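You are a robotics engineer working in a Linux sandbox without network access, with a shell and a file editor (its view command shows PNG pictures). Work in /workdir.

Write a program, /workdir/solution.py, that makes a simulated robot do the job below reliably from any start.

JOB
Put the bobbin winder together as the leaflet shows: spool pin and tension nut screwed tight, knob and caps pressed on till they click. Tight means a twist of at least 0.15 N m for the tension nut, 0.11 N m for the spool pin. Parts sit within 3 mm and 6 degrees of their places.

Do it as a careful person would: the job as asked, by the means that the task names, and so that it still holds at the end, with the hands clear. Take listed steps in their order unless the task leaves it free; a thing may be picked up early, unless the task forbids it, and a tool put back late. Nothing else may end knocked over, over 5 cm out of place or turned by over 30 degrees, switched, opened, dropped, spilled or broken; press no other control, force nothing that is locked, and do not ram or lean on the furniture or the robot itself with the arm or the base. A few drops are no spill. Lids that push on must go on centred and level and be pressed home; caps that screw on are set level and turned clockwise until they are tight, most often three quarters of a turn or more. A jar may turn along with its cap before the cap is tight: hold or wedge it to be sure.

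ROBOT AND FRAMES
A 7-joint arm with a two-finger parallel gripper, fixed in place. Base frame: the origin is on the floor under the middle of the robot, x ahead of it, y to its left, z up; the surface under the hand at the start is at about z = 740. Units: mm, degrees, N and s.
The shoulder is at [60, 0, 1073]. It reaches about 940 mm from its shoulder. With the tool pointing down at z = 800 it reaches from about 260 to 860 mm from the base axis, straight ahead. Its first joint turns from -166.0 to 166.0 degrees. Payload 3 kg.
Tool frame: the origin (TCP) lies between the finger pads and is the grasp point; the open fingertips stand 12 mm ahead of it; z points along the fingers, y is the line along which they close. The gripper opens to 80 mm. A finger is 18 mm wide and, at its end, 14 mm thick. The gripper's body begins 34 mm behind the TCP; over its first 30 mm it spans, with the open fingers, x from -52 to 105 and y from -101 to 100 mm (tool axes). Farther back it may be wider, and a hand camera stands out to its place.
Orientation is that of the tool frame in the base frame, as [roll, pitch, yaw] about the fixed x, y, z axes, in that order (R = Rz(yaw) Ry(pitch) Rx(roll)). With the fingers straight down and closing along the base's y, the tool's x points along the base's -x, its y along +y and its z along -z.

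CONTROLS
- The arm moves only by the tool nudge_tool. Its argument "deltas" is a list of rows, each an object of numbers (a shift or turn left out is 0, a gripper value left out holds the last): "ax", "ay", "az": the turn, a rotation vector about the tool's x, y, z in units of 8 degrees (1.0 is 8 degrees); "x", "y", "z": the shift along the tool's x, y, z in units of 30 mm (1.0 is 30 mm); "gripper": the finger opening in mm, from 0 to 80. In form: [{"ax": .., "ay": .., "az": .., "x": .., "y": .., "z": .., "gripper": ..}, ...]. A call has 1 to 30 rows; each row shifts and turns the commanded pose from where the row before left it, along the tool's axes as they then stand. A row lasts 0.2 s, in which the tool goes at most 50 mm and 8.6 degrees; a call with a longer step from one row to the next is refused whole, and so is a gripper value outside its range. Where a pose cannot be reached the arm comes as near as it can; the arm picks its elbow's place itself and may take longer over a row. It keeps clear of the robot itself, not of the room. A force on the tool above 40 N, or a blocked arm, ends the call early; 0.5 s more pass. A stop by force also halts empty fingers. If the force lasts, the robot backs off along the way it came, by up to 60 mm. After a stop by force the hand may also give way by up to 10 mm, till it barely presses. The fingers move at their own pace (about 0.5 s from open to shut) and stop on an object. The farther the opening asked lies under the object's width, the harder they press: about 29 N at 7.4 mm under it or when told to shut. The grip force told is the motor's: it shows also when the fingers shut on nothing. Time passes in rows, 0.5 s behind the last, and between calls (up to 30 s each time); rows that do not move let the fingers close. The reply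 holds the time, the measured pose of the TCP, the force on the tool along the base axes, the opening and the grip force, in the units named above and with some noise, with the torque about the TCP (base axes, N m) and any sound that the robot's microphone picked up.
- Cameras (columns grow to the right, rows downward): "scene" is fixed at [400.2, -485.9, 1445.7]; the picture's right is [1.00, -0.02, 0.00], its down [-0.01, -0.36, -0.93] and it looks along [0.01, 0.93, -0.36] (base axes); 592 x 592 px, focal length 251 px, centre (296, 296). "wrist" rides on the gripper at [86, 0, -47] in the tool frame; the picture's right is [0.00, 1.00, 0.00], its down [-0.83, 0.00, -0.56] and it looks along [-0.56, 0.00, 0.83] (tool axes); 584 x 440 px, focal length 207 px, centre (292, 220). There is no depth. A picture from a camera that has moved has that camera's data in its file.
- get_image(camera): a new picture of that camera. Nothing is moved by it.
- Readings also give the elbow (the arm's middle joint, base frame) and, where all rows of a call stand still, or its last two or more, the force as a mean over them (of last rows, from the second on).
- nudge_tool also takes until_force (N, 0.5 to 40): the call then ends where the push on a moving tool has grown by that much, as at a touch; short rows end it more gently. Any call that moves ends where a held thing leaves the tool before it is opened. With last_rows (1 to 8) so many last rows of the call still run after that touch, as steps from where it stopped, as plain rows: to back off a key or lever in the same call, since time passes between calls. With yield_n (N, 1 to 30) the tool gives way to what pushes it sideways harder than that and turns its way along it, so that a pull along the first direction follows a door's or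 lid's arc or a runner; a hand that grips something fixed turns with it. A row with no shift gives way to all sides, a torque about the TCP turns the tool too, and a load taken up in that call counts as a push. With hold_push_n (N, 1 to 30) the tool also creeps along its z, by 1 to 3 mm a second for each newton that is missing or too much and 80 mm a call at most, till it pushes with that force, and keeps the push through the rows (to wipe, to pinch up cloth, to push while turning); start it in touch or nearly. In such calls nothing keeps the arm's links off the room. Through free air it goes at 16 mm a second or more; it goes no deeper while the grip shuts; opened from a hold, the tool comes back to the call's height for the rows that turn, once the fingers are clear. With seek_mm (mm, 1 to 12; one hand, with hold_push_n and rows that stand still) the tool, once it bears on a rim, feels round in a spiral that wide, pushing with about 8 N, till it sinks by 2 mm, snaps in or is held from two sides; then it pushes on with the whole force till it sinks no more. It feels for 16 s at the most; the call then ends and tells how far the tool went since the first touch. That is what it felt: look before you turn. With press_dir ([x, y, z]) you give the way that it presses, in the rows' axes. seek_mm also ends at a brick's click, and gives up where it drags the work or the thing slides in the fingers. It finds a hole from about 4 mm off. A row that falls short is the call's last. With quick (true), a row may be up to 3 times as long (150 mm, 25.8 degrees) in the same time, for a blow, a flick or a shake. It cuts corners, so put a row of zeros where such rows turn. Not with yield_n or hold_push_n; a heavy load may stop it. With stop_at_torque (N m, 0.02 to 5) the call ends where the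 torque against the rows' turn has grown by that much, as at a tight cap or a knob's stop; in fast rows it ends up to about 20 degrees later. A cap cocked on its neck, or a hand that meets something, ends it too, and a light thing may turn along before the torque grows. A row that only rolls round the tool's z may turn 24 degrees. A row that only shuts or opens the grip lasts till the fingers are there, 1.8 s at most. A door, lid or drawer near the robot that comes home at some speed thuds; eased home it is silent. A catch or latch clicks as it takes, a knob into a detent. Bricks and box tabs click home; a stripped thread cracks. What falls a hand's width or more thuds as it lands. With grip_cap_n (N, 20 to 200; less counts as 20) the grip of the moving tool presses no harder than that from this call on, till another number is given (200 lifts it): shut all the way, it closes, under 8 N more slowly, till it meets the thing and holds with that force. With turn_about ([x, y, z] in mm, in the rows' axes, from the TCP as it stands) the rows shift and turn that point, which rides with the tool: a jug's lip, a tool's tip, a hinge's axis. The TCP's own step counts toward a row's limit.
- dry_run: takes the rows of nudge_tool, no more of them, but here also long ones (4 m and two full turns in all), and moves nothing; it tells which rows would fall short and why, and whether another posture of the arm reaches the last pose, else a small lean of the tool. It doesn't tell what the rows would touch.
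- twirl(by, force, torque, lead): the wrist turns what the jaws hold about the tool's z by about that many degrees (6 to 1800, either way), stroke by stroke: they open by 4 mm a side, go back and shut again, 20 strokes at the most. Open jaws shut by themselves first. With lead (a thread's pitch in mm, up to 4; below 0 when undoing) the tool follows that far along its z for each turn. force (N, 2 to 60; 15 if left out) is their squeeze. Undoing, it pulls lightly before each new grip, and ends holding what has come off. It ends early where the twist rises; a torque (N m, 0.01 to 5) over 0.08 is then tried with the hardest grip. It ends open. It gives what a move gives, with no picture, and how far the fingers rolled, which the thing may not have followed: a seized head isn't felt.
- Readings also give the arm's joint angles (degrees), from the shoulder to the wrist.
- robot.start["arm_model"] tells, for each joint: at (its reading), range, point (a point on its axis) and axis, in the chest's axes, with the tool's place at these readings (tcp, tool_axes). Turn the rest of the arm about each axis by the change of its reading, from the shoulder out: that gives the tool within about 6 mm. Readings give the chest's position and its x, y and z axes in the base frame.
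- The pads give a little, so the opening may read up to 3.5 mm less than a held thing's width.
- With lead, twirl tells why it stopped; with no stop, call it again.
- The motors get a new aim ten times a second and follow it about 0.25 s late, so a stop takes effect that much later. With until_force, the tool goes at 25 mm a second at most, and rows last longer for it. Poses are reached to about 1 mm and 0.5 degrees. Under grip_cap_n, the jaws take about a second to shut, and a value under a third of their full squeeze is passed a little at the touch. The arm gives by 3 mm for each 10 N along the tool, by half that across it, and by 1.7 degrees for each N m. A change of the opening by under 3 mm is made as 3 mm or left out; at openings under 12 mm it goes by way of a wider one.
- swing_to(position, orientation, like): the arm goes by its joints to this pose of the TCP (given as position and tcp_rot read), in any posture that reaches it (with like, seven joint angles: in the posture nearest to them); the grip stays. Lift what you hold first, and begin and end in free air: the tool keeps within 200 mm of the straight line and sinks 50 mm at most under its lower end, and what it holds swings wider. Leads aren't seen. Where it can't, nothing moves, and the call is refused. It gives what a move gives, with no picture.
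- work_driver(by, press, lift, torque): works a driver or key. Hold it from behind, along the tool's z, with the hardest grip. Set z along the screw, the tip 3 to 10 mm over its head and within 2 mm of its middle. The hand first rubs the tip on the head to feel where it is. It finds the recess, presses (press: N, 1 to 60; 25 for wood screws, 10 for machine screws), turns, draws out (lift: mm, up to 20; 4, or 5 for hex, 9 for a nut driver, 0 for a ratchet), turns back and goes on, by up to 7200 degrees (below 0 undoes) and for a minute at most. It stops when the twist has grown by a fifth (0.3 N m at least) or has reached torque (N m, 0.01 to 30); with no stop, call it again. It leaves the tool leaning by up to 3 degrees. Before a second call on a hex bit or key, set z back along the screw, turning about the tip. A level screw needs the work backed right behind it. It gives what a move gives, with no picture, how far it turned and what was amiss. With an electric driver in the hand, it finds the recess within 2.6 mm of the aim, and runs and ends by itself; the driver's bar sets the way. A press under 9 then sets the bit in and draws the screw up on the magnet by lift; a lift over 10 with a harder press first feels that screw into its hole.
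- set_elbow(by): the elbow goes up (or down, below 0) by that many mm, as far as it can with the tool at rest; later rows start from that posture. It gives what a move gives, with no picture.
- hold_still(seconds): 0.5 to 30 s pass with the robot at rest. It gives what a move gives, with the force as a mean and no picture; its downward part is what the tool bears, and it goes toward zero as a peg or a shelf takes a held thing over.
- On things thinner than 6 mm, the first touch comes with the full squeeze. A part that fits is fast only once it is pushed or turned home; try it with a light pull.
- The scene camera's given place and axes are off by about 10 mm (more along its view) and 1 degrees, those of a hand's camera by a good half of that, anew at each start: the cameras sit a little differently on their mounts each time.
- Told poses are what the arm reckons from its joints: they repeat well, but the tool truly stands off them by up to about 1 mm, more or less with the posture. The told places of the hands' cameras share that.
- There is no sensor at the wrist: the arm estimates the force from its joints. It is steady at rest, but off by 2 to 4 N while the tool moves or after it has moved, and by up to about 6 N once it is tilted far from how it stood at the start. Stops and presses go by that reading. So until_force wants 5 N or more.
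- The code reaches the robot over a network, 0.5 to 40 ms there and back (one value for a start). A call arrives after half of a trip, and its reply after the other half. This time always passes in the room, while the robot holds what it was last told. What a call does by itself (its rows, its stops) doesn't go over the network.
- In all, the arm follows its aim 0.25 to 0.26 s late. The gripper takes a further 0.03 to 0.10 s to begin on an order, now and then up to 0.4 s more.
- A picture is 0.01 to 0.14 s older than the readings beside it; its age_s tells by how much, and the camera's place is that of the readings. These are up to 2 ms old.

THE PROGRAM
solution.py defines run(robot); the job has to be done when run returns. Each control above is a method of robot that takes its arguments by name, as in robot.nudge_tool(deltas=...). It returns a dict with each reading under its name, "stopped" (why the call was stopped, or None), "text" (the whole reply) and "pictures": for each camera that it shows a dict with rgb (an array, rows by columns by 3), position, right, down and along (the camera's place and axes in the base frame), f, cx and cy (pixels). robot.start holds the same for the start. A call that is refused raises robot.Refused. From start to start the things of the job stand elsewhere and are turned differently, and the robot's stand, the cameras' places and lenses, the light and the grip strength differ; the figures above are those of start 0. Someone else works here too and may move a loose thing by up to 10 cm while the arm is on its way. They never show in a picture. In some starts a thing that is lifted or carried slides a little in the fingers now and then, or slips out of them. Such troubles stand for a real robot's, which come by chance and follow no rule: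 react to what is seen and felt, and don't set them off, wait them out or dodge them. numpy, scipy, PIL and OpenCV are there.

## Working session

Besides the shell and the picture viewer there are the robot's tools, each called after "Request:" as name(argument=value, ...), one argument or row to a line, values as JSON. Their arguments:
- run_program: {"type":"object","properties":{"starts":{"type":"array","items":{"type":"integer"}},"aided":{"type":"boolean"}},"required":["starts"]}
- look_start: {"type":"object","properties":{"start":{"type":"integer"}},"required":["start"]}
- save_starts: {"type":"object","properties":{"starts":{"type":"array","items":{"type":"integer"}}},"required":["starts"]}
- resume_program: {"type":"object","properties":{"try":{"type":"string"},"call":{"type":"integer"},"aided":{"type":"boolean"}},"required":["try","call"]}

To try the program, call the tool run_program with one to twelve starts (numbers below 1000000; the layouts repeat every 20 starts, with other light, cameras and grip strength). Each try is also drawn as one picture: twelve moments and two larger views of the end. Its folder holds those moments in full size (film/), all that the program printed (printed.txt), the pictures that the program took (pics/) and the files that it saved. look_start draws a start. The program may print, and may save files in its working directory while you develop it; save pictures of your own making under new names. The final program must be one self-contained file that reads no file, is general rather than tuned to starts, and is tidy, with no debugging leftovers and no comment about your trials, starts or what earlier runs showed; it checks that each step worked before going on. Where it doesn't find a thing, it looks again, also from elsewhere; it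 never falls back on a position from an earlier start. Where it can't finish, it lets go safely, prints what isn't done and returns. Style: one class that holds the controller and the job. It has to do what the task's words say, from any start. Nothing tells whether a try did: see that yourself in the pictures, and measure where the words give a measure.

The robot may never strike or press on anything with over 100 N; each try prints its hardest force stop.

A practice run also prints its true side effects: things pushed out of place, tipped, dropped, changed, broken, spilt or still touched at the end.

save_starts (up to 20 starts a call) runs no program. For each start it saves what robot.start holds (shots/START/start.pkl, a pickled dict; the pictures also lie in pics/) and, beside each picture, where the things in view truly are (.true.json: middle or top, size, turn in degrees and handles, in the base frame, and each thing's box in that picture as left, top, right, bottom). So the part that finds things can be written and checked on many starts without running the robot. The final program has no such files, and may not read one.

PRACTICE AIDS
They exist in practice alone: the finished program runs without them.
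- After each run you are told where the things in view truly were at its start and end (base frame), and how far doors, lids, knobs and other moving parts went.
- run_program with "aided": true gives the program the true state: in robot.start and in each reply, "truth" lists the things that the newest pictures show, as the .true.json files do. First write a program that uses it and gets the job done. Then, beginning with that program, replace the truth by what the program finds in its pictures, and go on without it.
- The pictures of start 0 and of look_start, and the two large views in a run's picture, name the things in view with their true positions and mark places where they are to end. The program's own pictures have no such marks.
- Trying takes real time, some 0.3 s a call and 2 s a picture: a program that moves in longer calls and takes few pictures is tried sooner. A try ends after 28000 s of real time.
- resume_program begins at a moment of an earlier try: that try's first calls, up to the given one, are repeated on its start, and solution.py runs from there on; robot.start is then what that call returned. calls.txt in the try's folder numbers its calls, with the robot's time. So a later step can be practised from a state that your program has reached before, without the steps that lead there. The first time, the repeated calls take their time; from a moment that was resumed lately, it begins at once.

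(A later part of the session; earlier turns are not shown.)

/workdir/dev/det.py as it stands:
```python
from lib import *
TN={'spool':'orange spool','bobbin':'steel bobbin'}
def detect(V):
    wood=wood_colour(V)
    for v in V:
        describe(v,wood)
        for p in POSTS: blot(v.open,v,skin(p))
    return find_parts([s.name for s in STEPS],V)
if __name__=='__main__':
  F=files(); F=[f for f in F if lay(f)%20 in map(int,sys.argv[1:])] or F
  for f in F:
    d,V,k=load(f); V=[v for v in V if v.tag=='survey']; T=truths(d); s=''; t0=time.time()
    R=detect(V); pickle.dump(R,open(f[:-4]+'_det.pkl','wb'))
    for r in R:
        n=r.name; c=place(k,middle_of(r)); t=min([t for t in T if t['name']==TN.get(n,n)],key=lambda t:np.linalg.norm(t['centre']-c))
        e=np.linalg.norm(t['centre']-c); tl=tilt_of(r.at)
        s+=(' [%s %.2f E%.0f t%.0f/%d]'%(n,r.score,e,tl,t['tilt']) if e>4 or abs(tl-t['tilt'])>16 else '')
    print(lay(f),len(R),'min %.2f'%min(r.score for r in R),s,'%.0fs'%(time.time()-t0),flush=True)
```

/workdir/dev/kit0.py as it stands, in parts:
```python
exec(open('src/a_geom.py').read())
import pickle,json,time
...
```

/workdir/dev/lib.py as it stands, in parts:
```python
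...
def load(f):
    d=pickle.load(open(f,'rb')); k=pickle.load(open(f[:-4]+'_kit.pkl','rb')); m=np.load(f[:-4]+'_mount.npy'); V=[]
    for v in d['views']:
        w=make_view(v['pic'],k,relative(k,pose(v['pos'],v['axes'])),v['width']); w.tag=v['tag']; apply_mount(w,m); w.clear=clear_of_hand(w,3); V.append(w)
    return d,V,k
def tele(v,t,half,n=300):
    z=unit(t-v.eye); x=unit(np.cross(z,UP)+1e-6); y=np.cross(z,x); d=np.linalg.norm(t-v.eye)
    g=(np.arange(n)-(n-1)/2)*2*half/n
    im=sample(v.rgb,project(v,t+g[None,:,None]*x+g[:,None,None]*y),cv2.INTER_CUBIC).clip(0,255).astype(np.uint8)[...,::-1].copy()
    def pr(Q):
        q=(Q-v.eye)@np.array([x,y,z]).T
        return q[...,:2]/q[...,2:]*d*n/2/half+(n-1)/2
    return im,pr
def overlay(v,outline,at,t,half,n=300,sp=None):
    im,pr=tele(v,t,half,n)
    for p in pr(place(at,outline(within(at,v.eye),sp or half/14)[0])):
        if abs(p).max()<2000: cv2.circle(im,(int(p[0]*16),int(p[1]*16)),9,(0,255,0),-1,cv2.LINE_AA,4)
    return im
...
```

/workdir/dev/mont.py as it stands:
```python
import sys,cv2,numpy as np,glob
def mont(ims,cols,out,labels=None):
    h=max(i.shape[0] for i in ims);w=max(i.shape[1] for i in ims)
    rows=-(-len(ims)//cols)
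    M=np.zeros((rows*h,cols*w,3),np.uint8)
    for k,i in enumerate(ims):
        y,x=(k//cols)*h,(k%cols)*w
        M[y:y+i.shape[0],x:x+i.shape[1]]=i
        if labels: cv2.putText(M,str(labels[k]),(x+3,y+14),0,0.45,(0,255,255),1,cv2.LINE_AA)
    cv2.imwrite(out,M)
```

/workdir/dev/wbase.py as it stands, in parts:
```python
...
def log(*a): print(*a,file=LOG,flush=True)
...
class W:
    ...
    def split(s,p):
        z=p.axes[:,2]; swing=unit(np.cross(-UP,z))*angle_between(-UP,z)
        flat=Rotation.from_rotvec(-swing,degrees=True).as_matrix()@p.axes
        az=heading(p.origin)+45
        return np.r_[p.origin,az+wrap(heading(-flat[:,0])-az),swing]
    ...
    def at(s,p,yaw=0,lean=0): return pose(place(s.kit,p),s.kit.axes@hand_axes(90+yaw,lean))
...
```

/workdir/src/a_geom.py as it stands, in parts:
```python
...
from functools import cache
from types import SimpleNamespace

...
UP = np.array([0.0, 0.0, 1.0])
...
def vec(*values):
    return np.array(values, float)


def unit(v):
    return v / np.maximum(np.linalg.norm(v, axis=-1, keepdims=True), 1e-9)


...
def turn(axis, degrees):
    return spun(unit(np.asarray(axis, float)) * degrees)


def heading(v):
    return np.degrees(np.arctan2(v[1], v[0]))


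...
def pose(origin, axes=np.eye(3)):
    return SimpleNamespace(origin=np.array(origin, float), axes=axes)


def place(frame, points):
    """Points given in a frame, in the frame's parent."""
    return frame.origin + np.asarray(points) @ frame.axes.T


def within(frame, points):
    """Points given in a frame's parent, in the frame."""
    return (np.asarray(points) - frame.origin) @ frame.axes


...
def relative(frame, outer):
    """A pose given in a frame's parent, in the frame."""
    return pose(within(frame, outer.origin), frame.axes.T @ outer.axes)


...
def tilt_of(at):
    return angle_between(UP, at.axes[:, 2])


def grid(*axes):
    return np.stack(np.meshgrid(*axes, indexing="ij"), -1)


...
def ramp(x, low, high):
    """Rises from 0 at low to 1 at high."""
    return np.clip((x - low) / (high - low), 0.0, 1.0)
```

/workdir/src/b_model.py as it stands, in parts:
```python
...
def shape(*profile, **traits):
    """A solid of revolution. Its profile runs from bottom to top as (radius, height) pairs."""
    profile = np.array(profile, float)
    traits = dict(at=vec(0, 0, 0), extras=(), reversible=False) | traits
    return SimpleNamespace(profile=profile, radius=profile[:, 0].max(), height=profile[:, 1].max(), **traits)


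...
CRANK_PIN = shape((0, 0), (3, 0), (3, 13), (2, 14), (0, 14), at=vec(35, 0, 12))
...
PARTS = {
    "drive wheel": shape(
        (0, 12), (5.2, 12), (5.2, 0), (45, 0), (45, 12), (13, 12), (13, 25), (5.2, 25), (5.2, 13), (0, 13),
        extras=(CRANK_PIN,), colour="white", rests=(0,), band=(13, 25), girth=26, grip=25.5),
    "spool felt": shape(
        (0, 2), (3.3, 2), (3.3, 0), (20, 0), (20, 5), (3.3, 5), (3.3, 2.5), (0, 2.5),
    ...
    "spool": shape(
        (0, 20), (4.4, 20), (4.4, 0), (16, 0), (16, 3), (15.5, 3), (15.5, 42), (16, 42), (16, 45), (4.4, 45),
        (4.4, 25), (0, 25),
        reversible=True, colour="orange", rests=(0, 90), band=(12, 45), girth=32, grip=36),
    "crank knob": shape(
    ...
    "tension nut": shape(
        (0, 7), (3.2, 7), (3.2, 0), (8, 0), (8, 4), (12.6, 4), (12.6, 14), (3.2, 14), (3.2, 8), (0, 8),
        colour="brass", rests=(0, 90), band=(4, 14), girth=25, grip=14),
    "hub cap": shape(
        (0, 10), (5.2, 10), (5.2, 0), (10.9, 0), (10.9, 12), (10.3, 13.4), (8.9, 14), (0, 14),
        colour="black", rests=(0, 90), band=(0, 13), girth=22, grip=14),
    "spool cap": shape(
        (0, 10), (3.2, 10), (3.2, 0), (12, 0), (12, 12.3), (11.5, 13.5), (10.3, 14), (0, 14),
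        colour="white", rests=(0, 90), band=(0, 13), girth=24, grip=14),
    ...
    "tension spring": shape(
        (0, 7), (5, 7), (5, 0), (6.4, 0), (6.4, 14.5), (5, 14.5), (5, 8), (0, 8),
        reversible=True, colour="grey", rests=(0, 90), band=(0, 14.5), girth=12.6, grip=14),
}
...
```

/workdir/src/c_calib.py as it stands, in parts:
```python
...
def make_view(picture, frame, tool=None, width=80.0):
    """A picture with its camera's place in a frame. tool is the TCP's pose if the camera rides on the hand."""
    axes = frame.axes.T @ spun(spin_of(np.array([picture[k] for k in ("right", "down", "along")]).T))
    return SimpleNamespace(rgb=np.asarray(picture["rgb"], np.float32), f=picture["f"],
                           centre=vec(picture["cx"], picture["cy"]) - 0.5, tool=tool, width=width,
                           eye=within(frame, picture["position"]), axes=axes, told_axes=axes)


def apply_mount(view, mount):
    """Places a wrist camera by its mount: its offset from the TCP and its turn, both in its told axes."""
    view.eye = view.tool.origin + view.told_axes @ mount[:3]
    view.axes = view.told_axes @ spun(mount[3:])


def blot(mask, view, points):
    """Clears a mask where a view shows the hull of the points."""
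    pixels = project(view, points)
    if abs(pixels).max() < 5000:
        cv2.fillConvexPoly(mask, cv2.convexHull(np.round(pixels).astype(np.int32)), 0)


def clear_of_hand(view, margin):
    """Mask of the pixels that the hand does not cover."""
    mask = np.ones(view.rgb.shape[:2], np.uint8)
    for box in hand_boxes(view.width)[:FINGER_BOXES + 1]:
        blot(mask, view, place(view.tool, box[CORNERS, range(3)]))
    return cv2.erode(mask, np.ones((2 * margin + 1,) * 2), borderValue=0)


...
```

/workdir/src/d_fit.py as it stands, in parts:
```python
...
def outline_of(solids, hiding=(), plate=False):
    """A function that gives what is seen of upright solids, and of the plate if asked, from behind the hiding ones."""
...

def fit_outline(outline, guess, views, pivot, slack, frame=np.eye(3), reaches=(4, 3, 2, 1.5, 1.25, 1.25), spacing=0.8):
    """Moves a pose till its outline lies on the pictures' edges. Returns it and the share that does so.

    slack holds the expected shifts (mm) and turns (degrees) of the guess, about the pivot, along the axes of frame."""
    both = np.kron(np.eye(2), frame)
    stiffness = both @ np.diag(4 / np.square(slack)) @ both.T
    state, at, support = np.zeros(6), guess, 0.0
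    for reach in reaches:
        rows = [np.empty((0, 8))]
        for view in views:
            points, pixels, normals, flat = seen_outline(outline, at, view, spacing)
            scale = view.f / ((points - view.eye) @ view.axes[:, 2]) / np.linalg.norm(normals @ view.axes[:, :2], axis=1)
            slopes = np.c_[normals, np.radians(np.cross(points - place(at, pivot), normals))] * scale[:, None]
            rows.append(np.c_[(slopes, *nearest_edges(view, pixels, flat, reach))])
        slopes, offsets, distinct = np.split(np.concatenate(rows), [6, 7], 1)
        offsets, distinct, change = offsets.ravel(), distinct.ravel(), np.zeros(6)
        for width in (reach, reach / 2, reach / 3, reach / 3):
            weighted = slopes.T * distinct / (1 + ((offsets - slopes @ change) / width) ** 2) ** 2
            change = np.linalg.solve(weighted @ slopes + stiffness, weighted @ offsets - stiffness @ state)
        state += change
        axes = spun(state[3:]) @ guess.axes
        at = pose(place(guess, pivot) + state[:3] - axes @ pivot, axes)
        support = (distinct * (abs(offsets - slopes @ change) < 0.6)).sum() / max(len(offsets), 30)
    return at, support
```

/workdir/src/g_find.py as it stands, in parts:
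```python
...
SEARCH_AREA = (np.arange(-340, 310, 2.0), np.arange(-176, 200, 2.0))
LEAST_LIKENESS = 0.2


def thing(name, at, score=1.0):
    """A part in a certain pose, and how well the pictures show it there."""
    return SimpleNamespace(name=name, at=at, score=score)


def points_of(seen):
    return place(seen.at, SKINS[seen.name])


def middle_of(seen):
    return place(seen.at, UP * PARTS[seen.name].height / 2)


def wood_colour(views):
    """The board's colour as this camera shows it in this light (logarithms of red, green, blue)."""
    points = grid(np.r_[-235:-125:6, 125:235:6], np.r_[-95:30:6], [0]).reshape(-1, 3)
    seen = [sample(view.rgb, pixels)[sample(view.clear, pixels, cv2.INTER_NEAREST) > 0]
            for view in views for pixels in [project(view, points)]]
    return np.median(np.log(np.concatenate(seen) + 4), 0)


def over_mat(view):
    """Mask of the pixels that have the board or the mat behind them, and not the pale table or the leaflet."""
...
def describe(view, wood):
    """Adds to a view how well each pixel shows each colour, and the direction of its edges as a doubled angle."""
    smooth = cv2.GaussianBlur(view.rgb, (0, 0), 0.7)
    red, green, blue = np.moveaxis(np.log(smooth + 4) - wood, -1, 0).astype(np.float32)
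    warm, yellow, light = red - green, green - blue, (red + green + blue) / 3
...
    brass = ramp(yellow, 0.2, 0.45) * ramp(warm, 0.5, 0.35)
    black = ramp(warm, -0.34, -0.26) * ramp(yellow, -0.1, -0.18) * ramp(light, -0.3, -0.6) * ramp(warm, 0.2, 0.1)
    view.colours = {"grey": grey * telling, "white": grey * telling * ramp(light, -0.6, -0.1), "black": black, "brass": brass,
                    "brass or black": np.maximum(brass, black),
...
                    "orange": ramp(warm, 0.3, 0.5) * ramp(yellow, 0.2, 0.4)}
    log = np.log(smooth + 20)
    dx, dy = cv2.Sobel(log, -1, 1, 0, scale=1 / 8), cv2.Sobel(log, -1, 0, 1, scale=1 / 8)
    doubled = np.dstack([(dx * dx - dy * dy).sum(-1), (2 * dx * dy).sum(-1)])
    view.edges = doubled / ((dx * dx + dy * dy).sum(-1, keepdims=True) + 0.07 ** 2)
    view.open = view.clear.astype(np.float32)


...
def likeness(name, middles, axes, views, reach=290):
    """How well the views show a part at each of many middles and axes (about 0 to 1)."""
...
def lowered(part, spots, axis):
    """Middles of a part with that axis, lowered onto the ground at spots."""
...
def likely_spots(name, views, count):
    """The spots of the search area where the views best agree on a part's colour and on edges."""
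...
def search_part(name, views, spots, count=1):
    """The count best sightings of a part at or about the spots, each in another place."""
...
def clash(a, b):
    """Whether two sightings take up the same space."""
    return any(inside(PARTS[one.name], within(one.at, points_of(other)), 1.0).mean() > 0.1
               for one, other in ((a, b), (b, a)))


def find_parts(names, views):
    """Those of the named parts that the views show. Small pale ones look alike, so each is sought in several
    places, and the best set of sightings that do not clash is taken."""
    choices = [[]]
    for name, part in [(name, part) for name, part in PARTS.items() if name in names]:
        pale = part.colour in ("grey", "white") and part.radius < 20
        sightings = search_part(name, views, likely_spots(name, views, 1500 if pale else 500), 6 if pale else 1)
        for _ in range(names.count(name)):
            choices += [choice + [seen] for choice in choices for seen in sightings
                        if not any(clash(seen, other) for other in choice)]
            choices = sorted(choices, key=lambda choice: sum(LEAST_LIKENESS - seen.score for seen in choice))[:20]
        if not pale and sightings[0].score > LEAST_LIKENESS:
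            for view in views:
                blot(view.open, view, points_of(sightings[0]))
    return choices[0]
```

View /workdir/v/a.png

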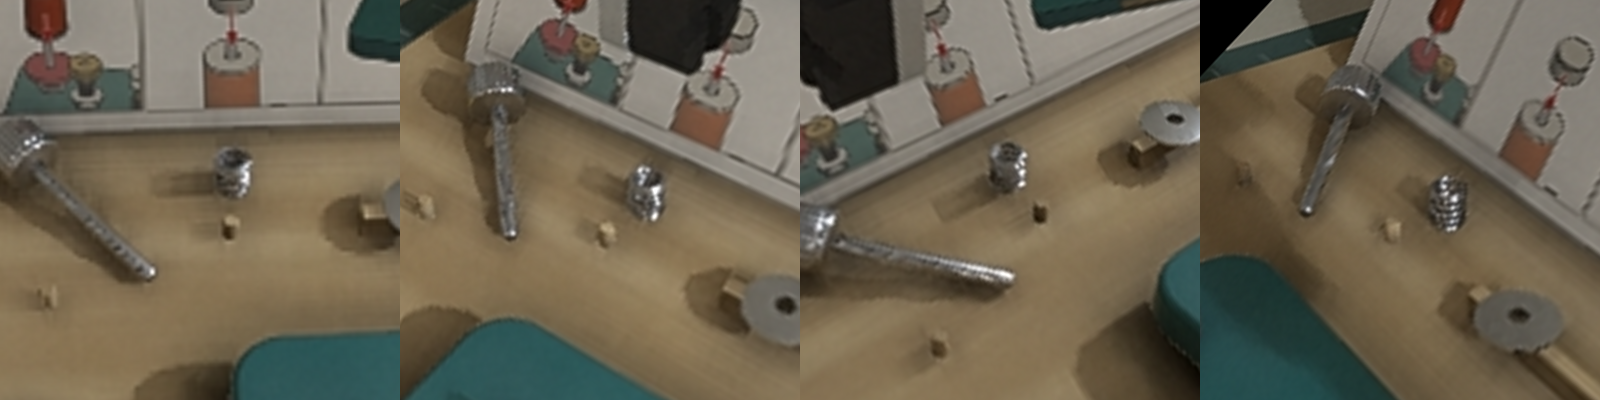

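```bash
cd /workdir && python3 - <<'E'
s=open('src/g_find.py').read()
old=s[s.index('def find_parts'):]
new='''def find_parts(names, views):
    """Those of the named parts that the views show. The look-alikes are each sought in several places,
    and the best set of sightings that do not clash is taken."""
    choices = [[]]
    for name, part in [(name, part) for name, part in PARTS.items() if name in names]:
        for seen, view in product(choices[0], views):
            if name not in LOOK_ALIKES or seen.name not in LOOK_ALIKES:
                blot(view.open, view, points_of(seen))
        spots = likely_spots(name, views, 1500 if part.colour in ("grey", "white") else 500)
        sightings = search_part(name, views, spots, 6 if name in LOOK_ALIKES else 1)
        for _ in range(names.count(name)):
            choices += [choice + [seen] for choice in choices for seen in sightings
                        if not any(clash(seen, other) for other in choice)]
            choices = sorted(choices, key=lambda choice: sum(LEAST_LIKENESS - seen.score for seen in choice))[:20]
    return choices[0]
'''
s=s.replace(old,new)
s=s.replace('LEAST_LIKENESS = 0.2\n','LOOK_ALIKES = ("spool cap", "spool pin", "bobbin", "tension disc")\nLEAST_LIKENESS = 0.2\n')
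open('src/g_find.py','w').write(s)
s=open('src/a_geom.py').read()
s=s.replace('from types','from itertools import combinations, product\nfrom types').replace('combinations, ','')
open('src/a_geom.py','w').write(s)
E
cat >> dev/lib.py <<'E'
def rec0(run):
    d=pickle.load(open(glob.glob('/workdir/runs/%s*/rec.pkl'%run)[0],'rb')); V=[]; k=d['kit']
    for v in d['views']:
        w=make_view(v['pic'],k,relative(k,pose(v['pos'],v['axes'])),v['width']); w.tag=v['tag']; apply_mount(w,d['mount']); w.clear=clear_of_hand(w,2); w.truth=v.get('truth'); V.append(w)
    return d,V
E
cat > dev/t6.py <<'E'
from lib import *
d,V=rec0('009'); wood=wood_colour(V[8:11]); k=d['kit']
TN={'orange spool':'spool','steel bobbin':'bobbin'}
ims=[]
for tag in dict.fromkeys(v.tag for v in V if v.tag.startswith('pre ')):
    vs=[v for v in V if v.tag==tag]; n=tag[4:].rstrip('01'); name=TN.get(n,n)
    for v in vs: describe(v,wood)
    c=vs[1].tool.origin
    t=time.time()
    r=search_part(name,vs,grid(c[0]+np.arange(-16,17,2.),c[1]+np.arange(-16,17,2.),[0]).reshape(-1,3))[0]
    P=PARTS[name]; ol=outline_of([P])
    f,q=fit_outline(ol,r.at,vs,UP*P.height/2,[2,2,2,8,8,8],reaches=(4,3,2,1.5,1.25,1.25))
    m=lowered(P,middle_of(r)[None],UP)[0]
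    g,q2=fit_outline(ol,pose(m-UP*P.height/2),vs,UP*P.height/2,[2,2,1,.01,.01,.01],reaches=(4,3,2,1.5,1.25,1.25))
    print(name,'%.2f t%.0f'%(r.score,tilt_of(r.at)),r.at.origin,'free t%.1f q%.2f'%(tilt_of(f),q),f.origin,'up q%.2f'%q2,g.origin,'%.1fs'%(time.time()-t))
    if 'spring' in n or 'pin' in n.split(): ims+=[overlay(v,ol,g,place(g,UP*P.height/2),P.height/2+7,400) for v in vs]
mont(ims,4,'v/a.png')
E
python3 dev/t6.py; python3 dev/det.py 4 19
```

```text
drive wheel 0.78 t1 [189.99  85.11  -0.38] free t0.2 q0.86 [189.79  85.23  -0.67] up q0.86 [189.79  85.19  -0.64] 0.5s
hub cap 0.69 t6 [ 125.51 -101.95   -0.21] free t0.7 q0.82 [ 125.87 -102.86    0.13] up q0.82 [ 125.94 -102.88    0.13] 0.4s
winder spindle 0.71 t2 [ 56.67 -84.6    0.18] free t0.4 q0.77 [ 56.82 -84.62  -0.34] up q0.76 [ 56.8  -84.7   -0.37] 0.6s
bobbin 0.55 t7 [181.23 -93.89   0.31] free t0.6 q0.70 [181.08 -94.96   0.21] up q0.70 [181.07 -95.04   0.21] 0.5s
tension disc 0.63 t2 [-40.4  104.83  10.88] free t0.8 q0.77 [-40.5  104.83  11.15] up q0.76 [-40.47 104.95  10.94] 0.2s
tension disc 0.59 t1 [ 15.28 105.13   9.41] free t2.9 q0.69 [ 14.88 105.18   9.31] up q0.73 [ 14.8  105.1    9.93] 0.3s
tension spring 0.33 t6 [-132.83  107.74    0.59] free t2.9 q0.75 [-132.76  108.13   -0.11] up q0.68 [-132.52  108.26   -0.39] 0.4s
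tension nut 0.59 t4 [-174.65  -88.15   -1.22] free t1.9 q0.54 [-175.32  -88.5    -1.26] up q0.48 [-175.39  -88.46   -0.89] 0.5s
spool pin 0.38 t1 [-165.64   81.85   -2.41] free t0.5 q0.76 [-165.26   81.14   -0.92] up q0.76 [-165.23   80.6    -0.04] 0.7s
spool felt 0.76 t1 [ 74.65 105.08   9.87] free t0.1 q0.89 [ 74.29 105.13   9.68] up q0.89 [ 74.29 105.13   9.69] 0.3s
spool 0.29 t6 [-192.84   20.62   -0.66] free t7.1 q0.65 [-193.62   21.17   -1.15] up q0.77 [-189.7    17.27   -0.08] 0.6s
spool cap 0.67 t4 [-235.84   90.03   -0.15] free t1.2 q0.90 [-235.91   89.41   -0.08] up q0.92 [-235.87   89.33   -0.02] 0.4s
44 13 min 0.33  [tension spring 0.36 E3 t99/0] 18s
39 13 min 0.33  [tension spring 0.33 E3 t20/0] 16s
```

View /workdir/v/a.png

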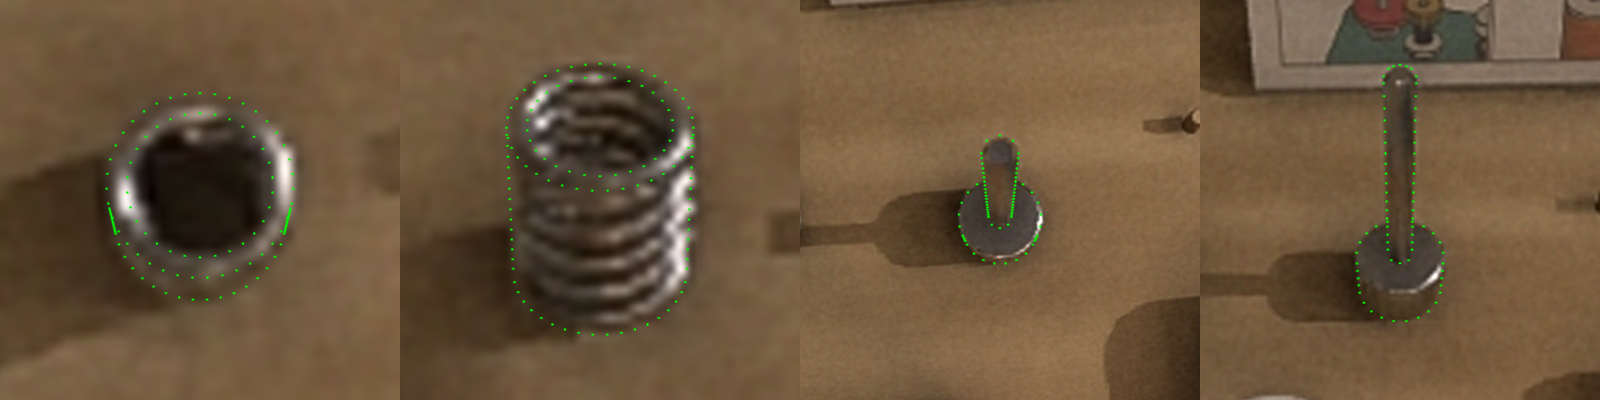

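```bash
cd /workdir && sed -i "s/if 'spring' in n or 'pin' in n.split()/if name in('spool','tension nut')/" dev/t6.py && python3 dev/t6.py | grep -i "^spool 0\|nut"; python3 - <<'E'
import sys; sys.path.insert(0,'/workdir/dev')
from lib import *
d,V=rec0('009')
for t in V[0].truth+V[8].truth:
    if t['name'] in('orange spool','tension nut','tension spring'): print(t['name'],within(d['kit'],t['centre']),{k:v for k,v in t.items() if k in('size','foot_top_z')})
E
```

```text
tension nut 0.59 t4 [-174.65  -88.15   -1.22] free t1.9 q0.54 [-175.32  -88.5    -1.26] up q0.48 [-175.39  -88.46   -0.89] 0.3s
spool 0.29 t6 [-192.84   20.62   -0.66] free t7.1 q0.65 [-193.62   21.17   -1.15] up q0.77 [-189.7    17.27   -0.08] 0.4s
tension spring [-131.69  107.82    6.78] {'size': [13.0, 13.0, 15.0], 'foot_top_z': [748.0, 763.0]}
orange spool [-188.18   15.84   21.78] {'size': [32.0, 32.0, 45.0], 'foot_top_z': [748.0, 793.0]}
tension nut [-174.65  -89.5     6.78] {'size': [26.0, 26.0, 14.0], 'foot_top_z': [748.0, 762.0]}
tension spring [-131.69  107.82    6.78] {'size': [13.0, 13.0, 15.0], 'foot_top_z': [748.0, 763.0]}
orange spool [-188.18   15.84   21.78] {'size': [32.0, 32.0, 45.0], 'foot_top_z': [748.0, 793.0]}
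tension nut [-174.65  -89.5     6.78] {'size': [26.0, 26.0, 14.0], 'foot_top_z': [748.0, 762.0]}
```

View /workdir/v/a.png

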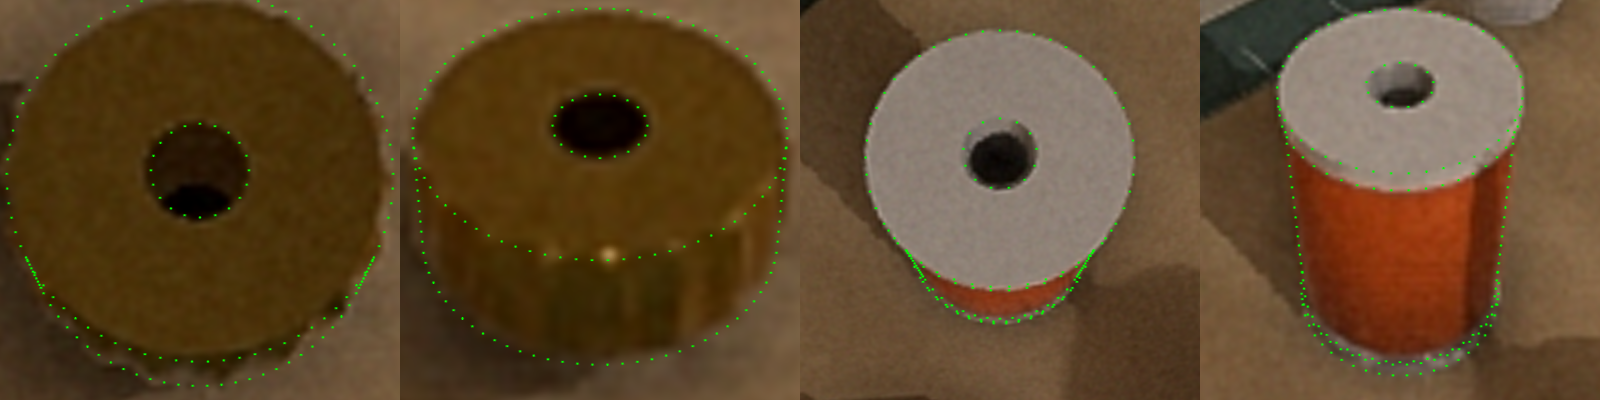

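```bash
cd /workdir && python3 - <<'E'
s=open('src/b_model.py').read()
s=s.replace('(15.5, 3), (15.5, 42)','(15.1, 3), (15.1, 42)').replace('(12.6, 4), (12.6, 14)','(12.2, 4), (12.2, 14)')
s=s.replace('''        (0, 7), (5, 7), (5, 0), (6.4, 0), (6.4, 14.5), (5, 14.5), (5, 8), (0, 8),
''','''        (0, 7), (4.5, 7), (4.5, 0), (6.2, 0), (6.2, 4), (6.1, 4), (6.1, 10), (6.2, 10), (6.2, 14.5), (4.5, 14.5),
        (4.5, 8), (0, 8),
''').replace('colour="orange"','colour="orange with white"')
open('src/b_model.py','w').write(s)
s=open('src/g_find.py').read()
old=s[s.index('    grey = ramp'):s.index('    log = np.log(smooth + 20)')]
new='''    grey = ramp(warm, -0.32, -0.23) * ramp(warm, 0.1, 0.02) * ramp(yellow, -0.06, -0.14)
    white = grey * ramp(light, -0.6, -0.1)
    black = ramp(warm, -0.34, -0.26) * ramp(warm, 0.2, 0.1) * ramp(yellow, -0.1, -0.18) * ramp(light, -0.3, -0.6)
    brass = ramp(warm, 0.5, 0.35) * ramp(yellow, 0.2, 0.45)
    orange = ramp(warm, 0.3, 0.5) * ramp(yellow, 0.2, 0.4)
    near_orange = cv2.dilate(cv2.blur(orange, (5, 5)), np.ones((101, 101)))
    telling = np.where(over_mat(view), 1, 0.12).astype(np.float32)
    view.colours = {"grey": grey * telling, "white": white * telling, "black": black, "brass": brass,
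                    "brass or black": np.maximum(brass, black), "red": ramp(warm, 0.2, 0.45) * ramp(yellow, 0.35, 0.15),
                    "orange with white": np.maximum(orange, 0.7 * white * near_orange * telling)}
'''
s=s.replace(old,new)
open('src/g_find.py','w').write(s)
E
python3 dev/t6.py | grep -i "^spool 0\|nut\|spring"; sed -i "s/    print(lay(f),len(R),/    print(lay(f),len(R),['%.2f'%r.score for r in R if r.name in('spool','tension spring')],/" dev/det.py; (python3 dev/det.py 0 1 2 3 4 5 6 7 8 9 > /tmp/a.txt 2>&1 &  python3 dev/det.py 10 11 12 13 14 15 16 17 18 19 > /tmp/b.txt 2>&1; wait); cat /tmp/a.txt /tmp/b.txt; grep -h "twirl" runs/009_start45/log.txt | cut -c1-420 | head -8
```

```text
tension spring 0.35 t6 [-133.19  109.5    -0.2 ] free t5.1 q0.71 [-132.1  109.5   -0.5] up q0.70 [-131.91  109.07   -0.04] 0.3s
tension nut 0.62 t5 [-174.66  -88.09   -0.44] free t1.6 q0.73 [-175.35  -88.71   -0.81] up q0.74 [-175.58  -88.51   -0.79] 0.5s
spool 0.48 t7 [-194.24   20.09   -0.65] free t7.1 q0.61 [-193.83   20.95   -1.12] up q0.76 [-189.67   17.24   -0.02] 0.7s
20 13 ['0.48', '0.45'] min 0.45  23s
60 13 ['0.53', '0.43'] min 0.43  21s
41 13 ['0.57', '0.33'] min 0.33  18s
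22 13 ['0.60', '0.37'] min 0.37  20s
43 13 ['0.49', '0.38'] min 0.38  20s
44 13 ['0.49', '0.31'] min 0.31  [tension spring 0.31 E6 t86/0] 18s
45 13 ['0.61', '0.23'] min 0.23  [tension spring 0.23 E4 t88/0] 15s
46 13 ['0.60', '0.22'] min 0.22  [tension spring 0.22 E3 t92/0] 18s
47 13 ['0.54', '0.31'] min 0.31  [tension spring 0.31 E2 t94/0] 18s
48 13 ['0.61', '0.31'] min 0.31  17s
49 13 ['0.60', '0.45'] min 0.45  16s
50 13 ['0.59', '0.24'] min 0.24  [tension spring 0.24 E4 t86/0] 20s
51 13 ['0.60', '0.26'] min 0.26  [tension spring 0.26 E7 t39/0] 19s
52 13 ['0.57', '0.42'] min 0.42  21s
53 13 ['0.58', '0.29'] min 0.29  [tension spring 0.29 E3 t88/0] 20s
54 13 ['0.59', '0.24'] min 0.24  15s
55 13 ['0.61', '0.23'] min 0.23  [tension spring 0.23 E5 t84/0] 19s
56 13 ['0.58', '0.27'] min 0.27  [tension spring 0.27 E8 t43/0] 16s
57 13 ['0.56', '0.26'] min 0.26  [tension spring 0.26 E4 t92/0] 19s
58 13 ['0.52', '0.35'] min 0.35  19s
39 13 ['0.49', '0.24'] min 0.24  [tension spring 0.24 E3 t85/0] 20s
  twirl t 373.5 [-40.28 -25.25  84.88] F [2.1, -0.8, -0.6] T [0.09, 0.23, -0.13] w 38.7 0.0 None {'mean force': [1.66, -0.99, -0.4], 'stops so far': '1, the hardest at 40 N', 'fingers rolled': 1010.0, 'strokes': 7}
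  twirl t 432.5 [-39.22 -25.89  82.48] F [1.2, -3.4, 2.1] T [0.42, 0.18, -0.14] w 37.6 0.0 None {'mean force': [1.13, -3.28, 1.77], 'stops so far': '1, the hardest at 40 N', 'fingers rolled': 900.0, 'strokes': 6}
  twirl t 465.4 [-39.93 -25.46  82.58] F [1.1, -2.8, 1.9] T [0.24, 0.14, -0.07] w 37.6 0.0 the twist at the wrist rose to the torque asked for {'mean force': [1.12, -2.74, 1.81], 'stops so far': '1, the hardest at 40 N', 'fingers rolled': 248.0, 'strokes': 4}
  twirl t 556.4 [-79.99  19.33  73.28] F [1.5, -1.2, -1.3] T [0.17, 0.18, -0.15] w 13.0 0.1 None {'mean force': [1.47, -1.19, -1.34], 'stops so far': '1, the hardest at 40 N', 'fingers rolled': 1080.0, 'strokes': 8}
  twirl t 623.3 [-79.85  18.91  70.58] F [1.9, 0.0, -0.2] T [0.01, 0.18, -0.11] w 13.0 0.1 None {'mean force': [1.67, -0.09, -0.2], 'stops so far': '1, the hardest at 40 N', 'fingers rolled': 1080.0, 'strokes': 8}
  twirl t 661.2 [-83.88  16.71  70.68] F [1.3, -2.4, 0.3] T [0.31, 0.16, -0.06] w 13.0 0.0 it turns too hard, or the strokes slip, at about 0.13 N m {'mean force': [1.27, -2.41, 0.34], 'stops so far': '1, the hardest at 40 N', 'fingers rolled': 402.0, 'strokes': 5}
```

```bash
cd /workdir && python3 - <<'E'
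s=open('src/b_model.py').read()
s=s.replace('''        (0, 7), (4.5, 7), (4.5, 0), (6.2, 0), (6.2, 4), (6.1, 4), (6.1, 10), (6.2, 10), (6.2, 14.5), (4.5, 14.5),
        (4.5, 8), (0, 8),
''','''        (0, 7), (4.8, 7), (4.8, 0), (6.3, 0), (6.3, 14.7), (4.8, 14.7), (4.8, 8), (0, 8),
''')
open('src/b_model.py','w').write(s)
s=open('src/g_find.py').read()
s+='''

def shrunk(view, wood):
    """A near view at the coarser scale that searching needs."""
    small = SimpleNamespace(eye=view.eye, axes=view.axes, f=view.f / 2, centre=(view.centre - 0.5) / 2,
                            rgb=cv2.resize(view.rgb, None, fx=0.5, fy=0.5, interpolation=cv2.INTER_AREA))
    small.clear = cv2.resize(view.clear, small.rgb.shape[1::-1], interpolation=cv2.INTER_NEAREST)
    describe(small, wood)
    return small


def refine(seen, views):
    """A sighting after its outline has been fitted to near views, standing upright if that fits about as well."""
    part = PARTS[seen.name]
    outline, pivot = outline_of([part]), UP * part.height / 2
    at, support = fit_outline(outline, seen.at, views, pivot, [2, 2, 2, 8, 8, 8])
    if tilt_of(at) < 20:
        standing = pose(lowered(part, place(at, [pivot]), UP)[0] - pivot)
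        standing, held_up = fit_outline(outline, standing, views, pivot, [2, 2, 0.5, 0.01, 0.01, 0.01])
        if held_up > (0.75 if tilt_of(at) < 6 else 0.92) * support:
            return thing(seen.name, standing, max(support, held_up))
    return thing(seen.name, at, support)


def measure_part(seen, views, others, wood):
    """A part's exact pose from near views of the place where it was last seen, or None if it is not there."""
    coarse = [shrunk(view, wood) for view in views]
    for other, view in product(others, coarse):
        blot(view.open, view, points_of(other))
    spots = middle_of(seen) + grid(*[np.arange(-20, 21, 2.0)] * 2, [0]).reshape(-1, 3)
    fits = [refine(guess, views) for guess in (seen, *search_part(seen.name, coarse, spots))]
    looks = [likeness(fit.name, middle_of(fit)[None], fit.at.axes[None, :, 2], coarse)[0] for fit in fits]
    best, look = max(zip(fits, looks), key=lambda pair: pair[0].score * pair[1])
    return best if best.score > 0.4 and look > LEAST_LIKENESS else None


def find_crank(wheel, views, spins):
    """The wheel's pose, turned about its axis by about one of the spins so that its crank pin fits the views."""
    guesses = [pose(wheel.origin, wheel.axes @ turn(UP, spin)) for spin in spins]
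    fits = [fit_outline(outline_of([CRANK_PIN]), guess, views, vec(0, 0, 0), [0.3, 0.3, 0.3, 0.01, 0.01, 3],
                        reaches=(4, 2, 1.25)) for guess in guesses]
    return max(fits, key=lambda fit: fit[1])
'''
open('src/g_find.py','w').write(s)
E
cat > dev/t6.py <<'E'
from lib import *
d,V=rec0('009'); wood=wood_colour(V[8:11]); k=d['kit']
TN={'orange spool':'spool','steel bobbin':'bobbin'}
for tag in dict.fromkeys(v.tag for v in V if v.tag.startswith('pre ')):
    vs=[v for v in V if v.tag==tag]; n=tag[4:].rstrip('01'); name=TN.get(n,n)
    c=vs[1].tool.origin*[1,1,0]+(8,-5,0); t=time.time()
    r=measure_part(thing(name,pose(c,turn((1,0,0),80))),vs,[],wood)
    co=[shrunk(v,wood) for v in vs]
    s=search_part(name,co,c+grid(*[np.arange(-20, 21, 2.0)] * 2, [0]).reshape(-1, 3))[0]
    print(name,r and (r.at.origin,round(tilt_of(r.at),1),round(r.score,2)),'search %.2f t%.0f'%(s.score,tilt_of(s.at)),s.at.origin,'%.1fs'%(time.time()-t))
    if 'wheel' in name:
        t=time.time(); w,q=find_crank(r.at,vs,range(0,360,6)); print(heading(w.axes[:,0]),q,time.time()-t, sorted([round(find_crank(r.at,vs,[a])[1],2) for a in range(0,360,12)])[-6:])
# empty places
vs=[v for v in V if v.tag=='pre hub cap']
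for name in PARTS:
    c=vs[1].tool.origin*[1,1,0]+(0,45,0)
    r=measure_part(thing(name,pose(c)),vs,[],wood); print(name,r and r.score,end='; ')
E
python3 dev/t6.py
```

```text
drive wheel (array([189.79,  85.17,  -0.58]), np.float64(0.0), np.float64(0.87)) search 0.78 t0 [189.83  85.5   -0.54] 0.8s
0.7123821080047886 0.28769986087625676 0.606116533279419 [np.float64(0.12), np.float64(0.12), np.float64(0.14), np.float64(0.17), np.float64(0.2), np.float64(0.29)]
hub cap (array([123.09, -99.91,  -1.23]), np.float64(21.4), np.float64(0.65)) search 0.66 t25 [ 122.92 -100.24   -1.11] 0.7s
winder spindle (array([ 56.8 , -84.73,  -0.19]), np.float64(0.0), np.float64(0.78)) search 0.69 t2 [ 56.65 -85.08   0.62] 1.1s
bobbin (array([181.06, -95.03,   0.16]), np.float64(0.0), np.float64(0.71)) search 0.58 t10 [179.94 -94.17   1.31] 0.9s
tension disc (array([-40.44, 105.14,  10.52]), np.float64(0.0), np.float64(0.76)) search 0.61 t3 [-40.01 105.13  10.65] 0.5s
tension disc (array([ 14.79, 105.09,   9.96]), np.float64(0.0), np.float64(0.73)) search 0.53 t1 [ 15.28 105.42   9.77] 0.5s
tension spring (array([-132.55,  107.96,   -0.09]), np.float64(0.0), np.float64(0.68)) search 0.35 t8 [-133.98  110.44    0.68] 0.6s
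tension nut (array([-175.61,  -88.73,   -0.41]), np.float64(0.0), np.float64(0.74)) search 0.71 t11 [-173.29  -88.07   -0.46] 0.9s
spool pin None search 0.36 t1 [-163.79   81.96   -4.46] 1.3s
spool felt (array([ 74.3 , 105.1 ,   9.75]), np.float64(0.0), np.float64(0.89)) search 0.76 t1 [ 74.25 104.88  10.2 ] 0.7s
spool (array([-189.65,   17.23,    0.  ]), np.float64(0.0), np.float64(0.77)) search 0.44 t7 [-194.27   19.94   -0.63] 1.0s
spool cap (array([-239.6 ,   87.  ,    6.78]), np.float64(46.3), np.float64(0.47)) search 0.67 t49 [-238.73   87.22    5.78] 0.6s
drive wheel None; spool felt None; spool None; crank knob None; winder spindle None; tension nut None; hub cap None; spool cap None; spool pin None; bobbin None; tension disc None; tension spring None; 
```

```bash
cd /workdir && cat > dev/t7.py <<'E'
from lib import *
d,V=rec0('009'); wood=wood_colour(V[8:11]); k=d['kit']
ims=[]
for tag,name,p in(('pre hub cap','hub cap',(125.94,-102.88,.1)),('pre spool cap','spool cap',(-235.87,89.33,0)),('pre orange spool','spool',(-189.65,17.23,0)),('pre spool pin','spool pin',(-165.23,80.6,0))):
    vs=[v for v in V if v.tag==tag]; co=[shrunk(v,wood) for v in vs]; P=PARTS[name]
    m=vec(*p)+UP*P.height/2
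    s=search_part(name,co,m+grid(*[np.arange(-20, 21, 2.0)] * 2, [0]).reshape(-1, 3))[0]
    print(name,'true',[likeness(name,m[None],UP[None],c) for c in([co[0]],[co[1]],co)],'found',[likeness(name,middle_of(s)[None],s.at.axes[None,:,2],c) for c in([co[0]],[co[1]],co)],tilt_of(s.at))
    ims+=[overlay(v,outline_of([P]),s.at,m,P.height/2+12,200) for v in vs]
mont(ims,8,'v/a.png')
E
python3 dev/t7.py
```

```text
hub cap true [array([0.53]), array([0.69]), array([0.61])] found [array([0.62]), array([0.68]), array([0.66])] 24.516443256569026
spool cap true [array([0.76]), array([0.46]), array([0.6])] found [array([0.79]), array([0.5]), array([0.63])] 7.300969503112201
spool true [array([0.22]), array([0.57]), array([0.41])] found [array([0.23]), array([0.66]), array([0.44])] 6.32247153636981
spool pin true [array([0.3]), array([0.34]), array([0.33])] found [array([0.32]), array([0.38]), array([0.36])] 0.5495992187864335
```

View /workdir/v/a.png

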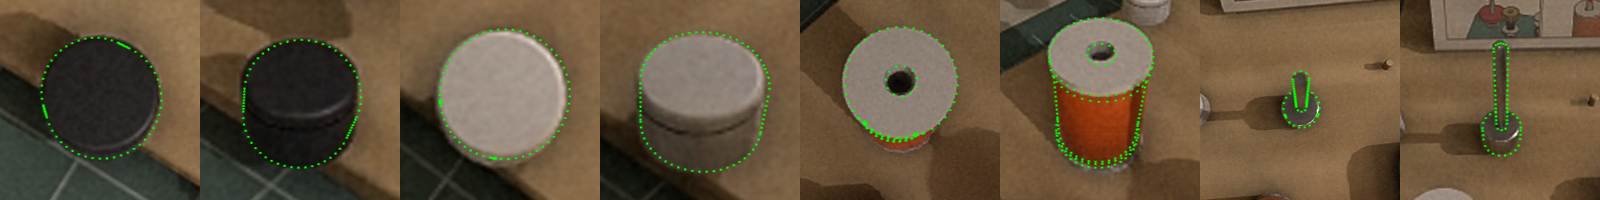

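```bash
cd /workdir && cat > dev/t7.py <<'E'
from lib import *
d,V=rec0('009'); wood=wood_colour(V[8:11]); k=d['kit']
ims=[]
for tag,name,p in(('pre hub cap','hub cap',(125.94,-102.88,.1)),('pre spool cap','spool cap',(-235.87,89.33,0))):
    vs=[v for v in V if v.tag==tag]; P=PARTS[name]
    m=vec(*p)+UP*P.height/2
    for v in vs:
        im,pr=tele(v,m,16,400); im=np.clip(im*(3 if 'hub' in name else 1.2),0,255).astype(np.uint8)
        e=unit((v.eye-m)*[1,1,0])
        for h in range(0,15,2):
            q=pr(vec(*p)+e*P.radius+UP*h); cv2.circle(im,(int(q[0]),int(q[1])),1,(0,0,255),-1)
        for q in pr(place(pose(p),outline_of([P])(v.eye-p,2)[0])): cv2.circle(im,(int(q[0]),int(q[1])),1,(0,255,0),-1)
        ims.append(im)
mont(ims,4,'v/a.png')
E
python3 dev/t7.py
```

```text
(no output)
```

View /workdir/v/a.png

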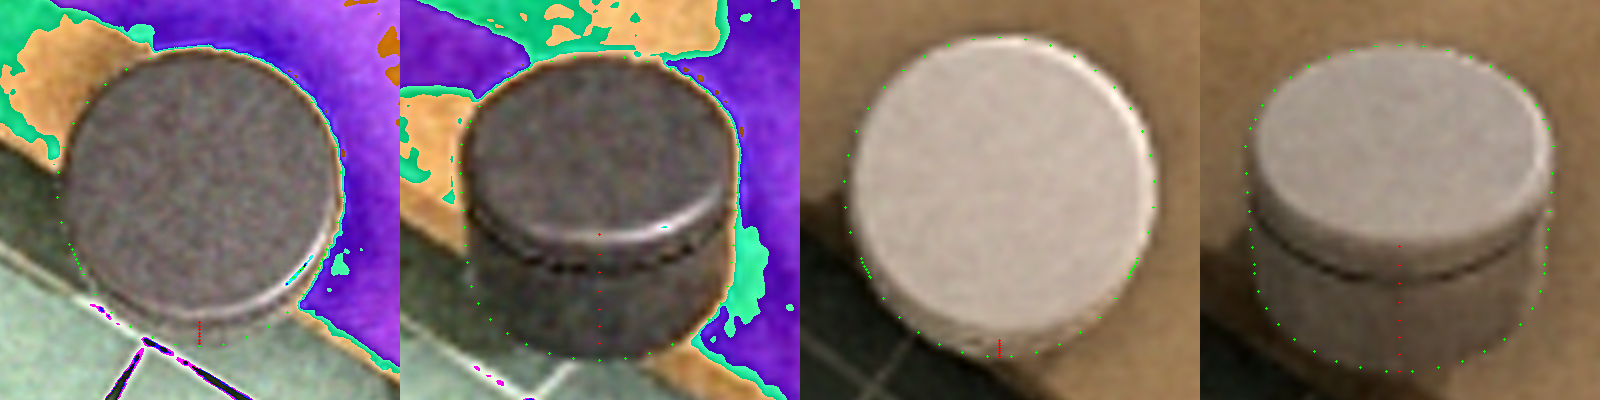

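```bash
cd /workdir && python3 - <<'E'
s=open('src/b_model.py').read()
s=s.replace('''(10.9, 0), (10.9, 12), (10.3, 13.4), (8.9, 14), (0, 14),''','''(10.9, 0), (10.9, 9.8), (10.7, 10), (10.9, 10.4), (10.9, 12.6), (10.5, 13.7),
        (0, 14),''')
s=s.replace('''(12, 0), (12, 12.3), (11.5, 13.5), (10.3, 14), (0, 14),''','''(11.9, 0), (11.9, 9.8), (11.7, 10), (11.9, 10.4), (11.9, 12.6), (11.5, 13.7),
        (0, 14),''')
open('src/b_model.py','w').write(s)
s=open('src/g_find.py').read()
old=s[s.index('def refine'):s.index('def find_crank')]
new='''def refit(seen, views, slack=(2, 2, 2, 8, 8, 8)):
    """A sighting after its outline has been fitted to near views."""
    part = PARTS[seen.name]
    reaches = (7, 4, 3, 2, 1.5, 1.25)
    return thing(seen.name, *fit_outline(outline_of([part]), seen.at, views, UP * part.height / 2, slack, reaches))


def tipped(seen, axes):
    """A sighting with other axes, turned about its middle."""
    return thing(seen.name, pose(middle_of(seen) - axes[:, 2] * PARTS[seen.name].height / 2, axes))


def measure_part(seen, views, others, wood):
    """A part's exact pose from near views of the place where it was last seen, or None if it is not there."""
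    part, coarse = PARTS[seen.name], [shrunk(view, wood) for view in views]
    for other, view in product(others, coarse):
        blot(view.open, view, points_of(other))

    def merit(fit):
        look = likeness(fit.name, middle_of(fit)[None], fit.at.axes[None, :, 2], coarse)[0]
        return fit.score * ramp(look, 0.1, 0.25)

    spots = middle_of(seen) + grid(*[np.arange(-20, 21, 2.0)] * 2, [0]).reshape(-1, 3)
    guesses = [seen, *search_part(seen.name, coarse, spots)]
    best = max((refit(guess, views) for guess in guesses), key=merit)
    for spread in np.degrees(vec(3, 1) / max(part.height / 2, part.radius)):
        leans = [turn(turn(UP, way)[:, 0], spread) for way in range(0, 360, 60)]
        best = max(best, *[refit(tipped(best, best.at.axes @ lean), views) for lean in leans], key=merit)
    middles = lowered(part, np.array([middle_of(guess) for guess in (best, *guesses)]), UP)
    standing = [thing(seen.name, pose(middle - UP * part.height / 2)) for middle in middles]
    standing = max((refit(guess, views, (3, 3, 0.5, 0.01, 0.01, 0.01)) for guess in standing), key=merit)
    if merit(standing) > (0.75 if tilt_of(best.at) < 6 else 0.92) * merit(best):
        best = standing
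    return best if merit(best) > 0.35 else None


'''
s=s.replace(old,new)
open('src/g_find.py','w').write(s)
s=open('src/d_fit.py').read()
s=s.replace('def fit_outline(outline, guess, views, pivot, slack, frame=np.eye(3), reaches=(4, 3, 2, 1.5, 1.25, 1.25), spacing=0.8):','def fit_outline(outline, guess, views, pivot, slack, reaches, spacing=1.0, frame=np.eye(3)):')
open('src/d_fit.py','w').write(s)
E
python3 dev/t6.py
```

```text
drive wheel (array([189.79,  85.16,  -0.56]), np.float64(0.0), np.float64(0.87)) search 0.78 t0 [189.83  85.5   -0.54] 2.0s
3.300158581609692 0.3083494600247253 0.49791812896728516 [np.float64(0.12), np.float64(0.14), np.float64(0.16), np.float64(0.17), np.float64(0.2), np.float64(0.21)]
hub cap (array([ 125.96, -102.9 ,   -0.13]), np.float64(0.0), np.float64(0.75)) search 0.62 t19 [124.68 -99.78  -0.24] 1.2s
winder spindle (array([ 56.8 , -84.74,  -0.16]), np.float64(0.0), np.float64(0.76)) search 0.69 t2 [ 56.65 -85.08   0.62] 1.5s
bobbin (array([181.06, -95.03,   0.15]), np.float64(0.0), np.float64(0.7)) search 0.58 t10 [179.94 -94.17   1.31] 1.2s
tension disc (array([-40.45, 105.05,  10.19]), np.float64(0.0), np.float64(0.63)) search 0.61 t3 [-40.01 105.13  10.65] 0.7s
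tension disc (array([ 14.79, 105.08,   9.97]), np.float64(0.0), np.float64(0.74)) search 0.53 t1 [ 15.28 105.42   9.77] 0.7s
tension spring (array([-132.4 ,  107.98,   -0.06]), np.float64(0.0), np.float64(0.72)) search 0.35 t8 [-133.98  110.44    0.68] 1.5s
tension nut (array([-175.59,  -88.79,   -0.32]), np.float64(0.0), np.float64(0.67)) search 0.71 t11 [-173.29  -88.07   -0.46] 1.9s
spool pin None search 0.36 t1 [-163.79   81.96   -4.46] 2.3s
spool felt (array([ 74.3 , 105.09,   9.76]), np.float64(0.0), np.float64(0.89)) search 0.76 t1 [ 74.25 104.88  10.2 ] 1.3s
spool (array([-189.65,   17.23,   -0.  ]), np.float64(0.0), np.float64(0.76)) search 0.44 t7 [-194.27   19.94   -0.63] 2.0s
spool cap (array([-235.67,   89.25,   -0.16]), np.float64(0.0), np.float64(0.8)) search 0.73 t2 [-235.08   89.48    0.  ] 1.4s
drive wheel None; spool felt None; spool None; crank knob None; winder spindle None; tension nut None; hub cap None; spool cap None; spool pin None; bobbin None; tension disc 0.4061676018810185; tension spring None; 
```

```bash
cd /workdir && cat > dev/t7.py <<'E'
from lib import *
d,V=rec0('009'); wood=wood_colour(V[8:11]); k=d['kit']
ims=[]
for tags,p in((('pre drive wheel',),(189.79,85.16,-.3)),(('off drive wheel','pressed hub cap','hover winder spindle','off steel bobbin'),(60,0,23.8))):
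    vs=[v for v in V if v.tag in tags]
    w,q=find_crank(pose(p),vs,range(0,360,6)); print(heading(w.axes[:,0]),q,w.origin)
    ims+=[overlay(v,outline_of([CRANK_PIN]),w,place(w,(35,0,19)),14,260,2) for v in vs]
mont(ims,6,'v/a.png')
print([t['yaw'] for v in V[::9] for t in v.truth if t['name']=='drive wheel'],heading(k.axes[:,0]))
E
python3 dev/t7.py
```

```text
-5.123117840072222 0.27918094817802985 [189.85  85.17  -0.3 ]
1.5840340585076123 0.5363099116295802 [59.92  0.02 23.78]
[-45.0, -45.0, -45.0, -45.0, -45.0, -45.0, -45.0, -44.0, -44.0, -44.0, -44.0] -45.050379174472994
```

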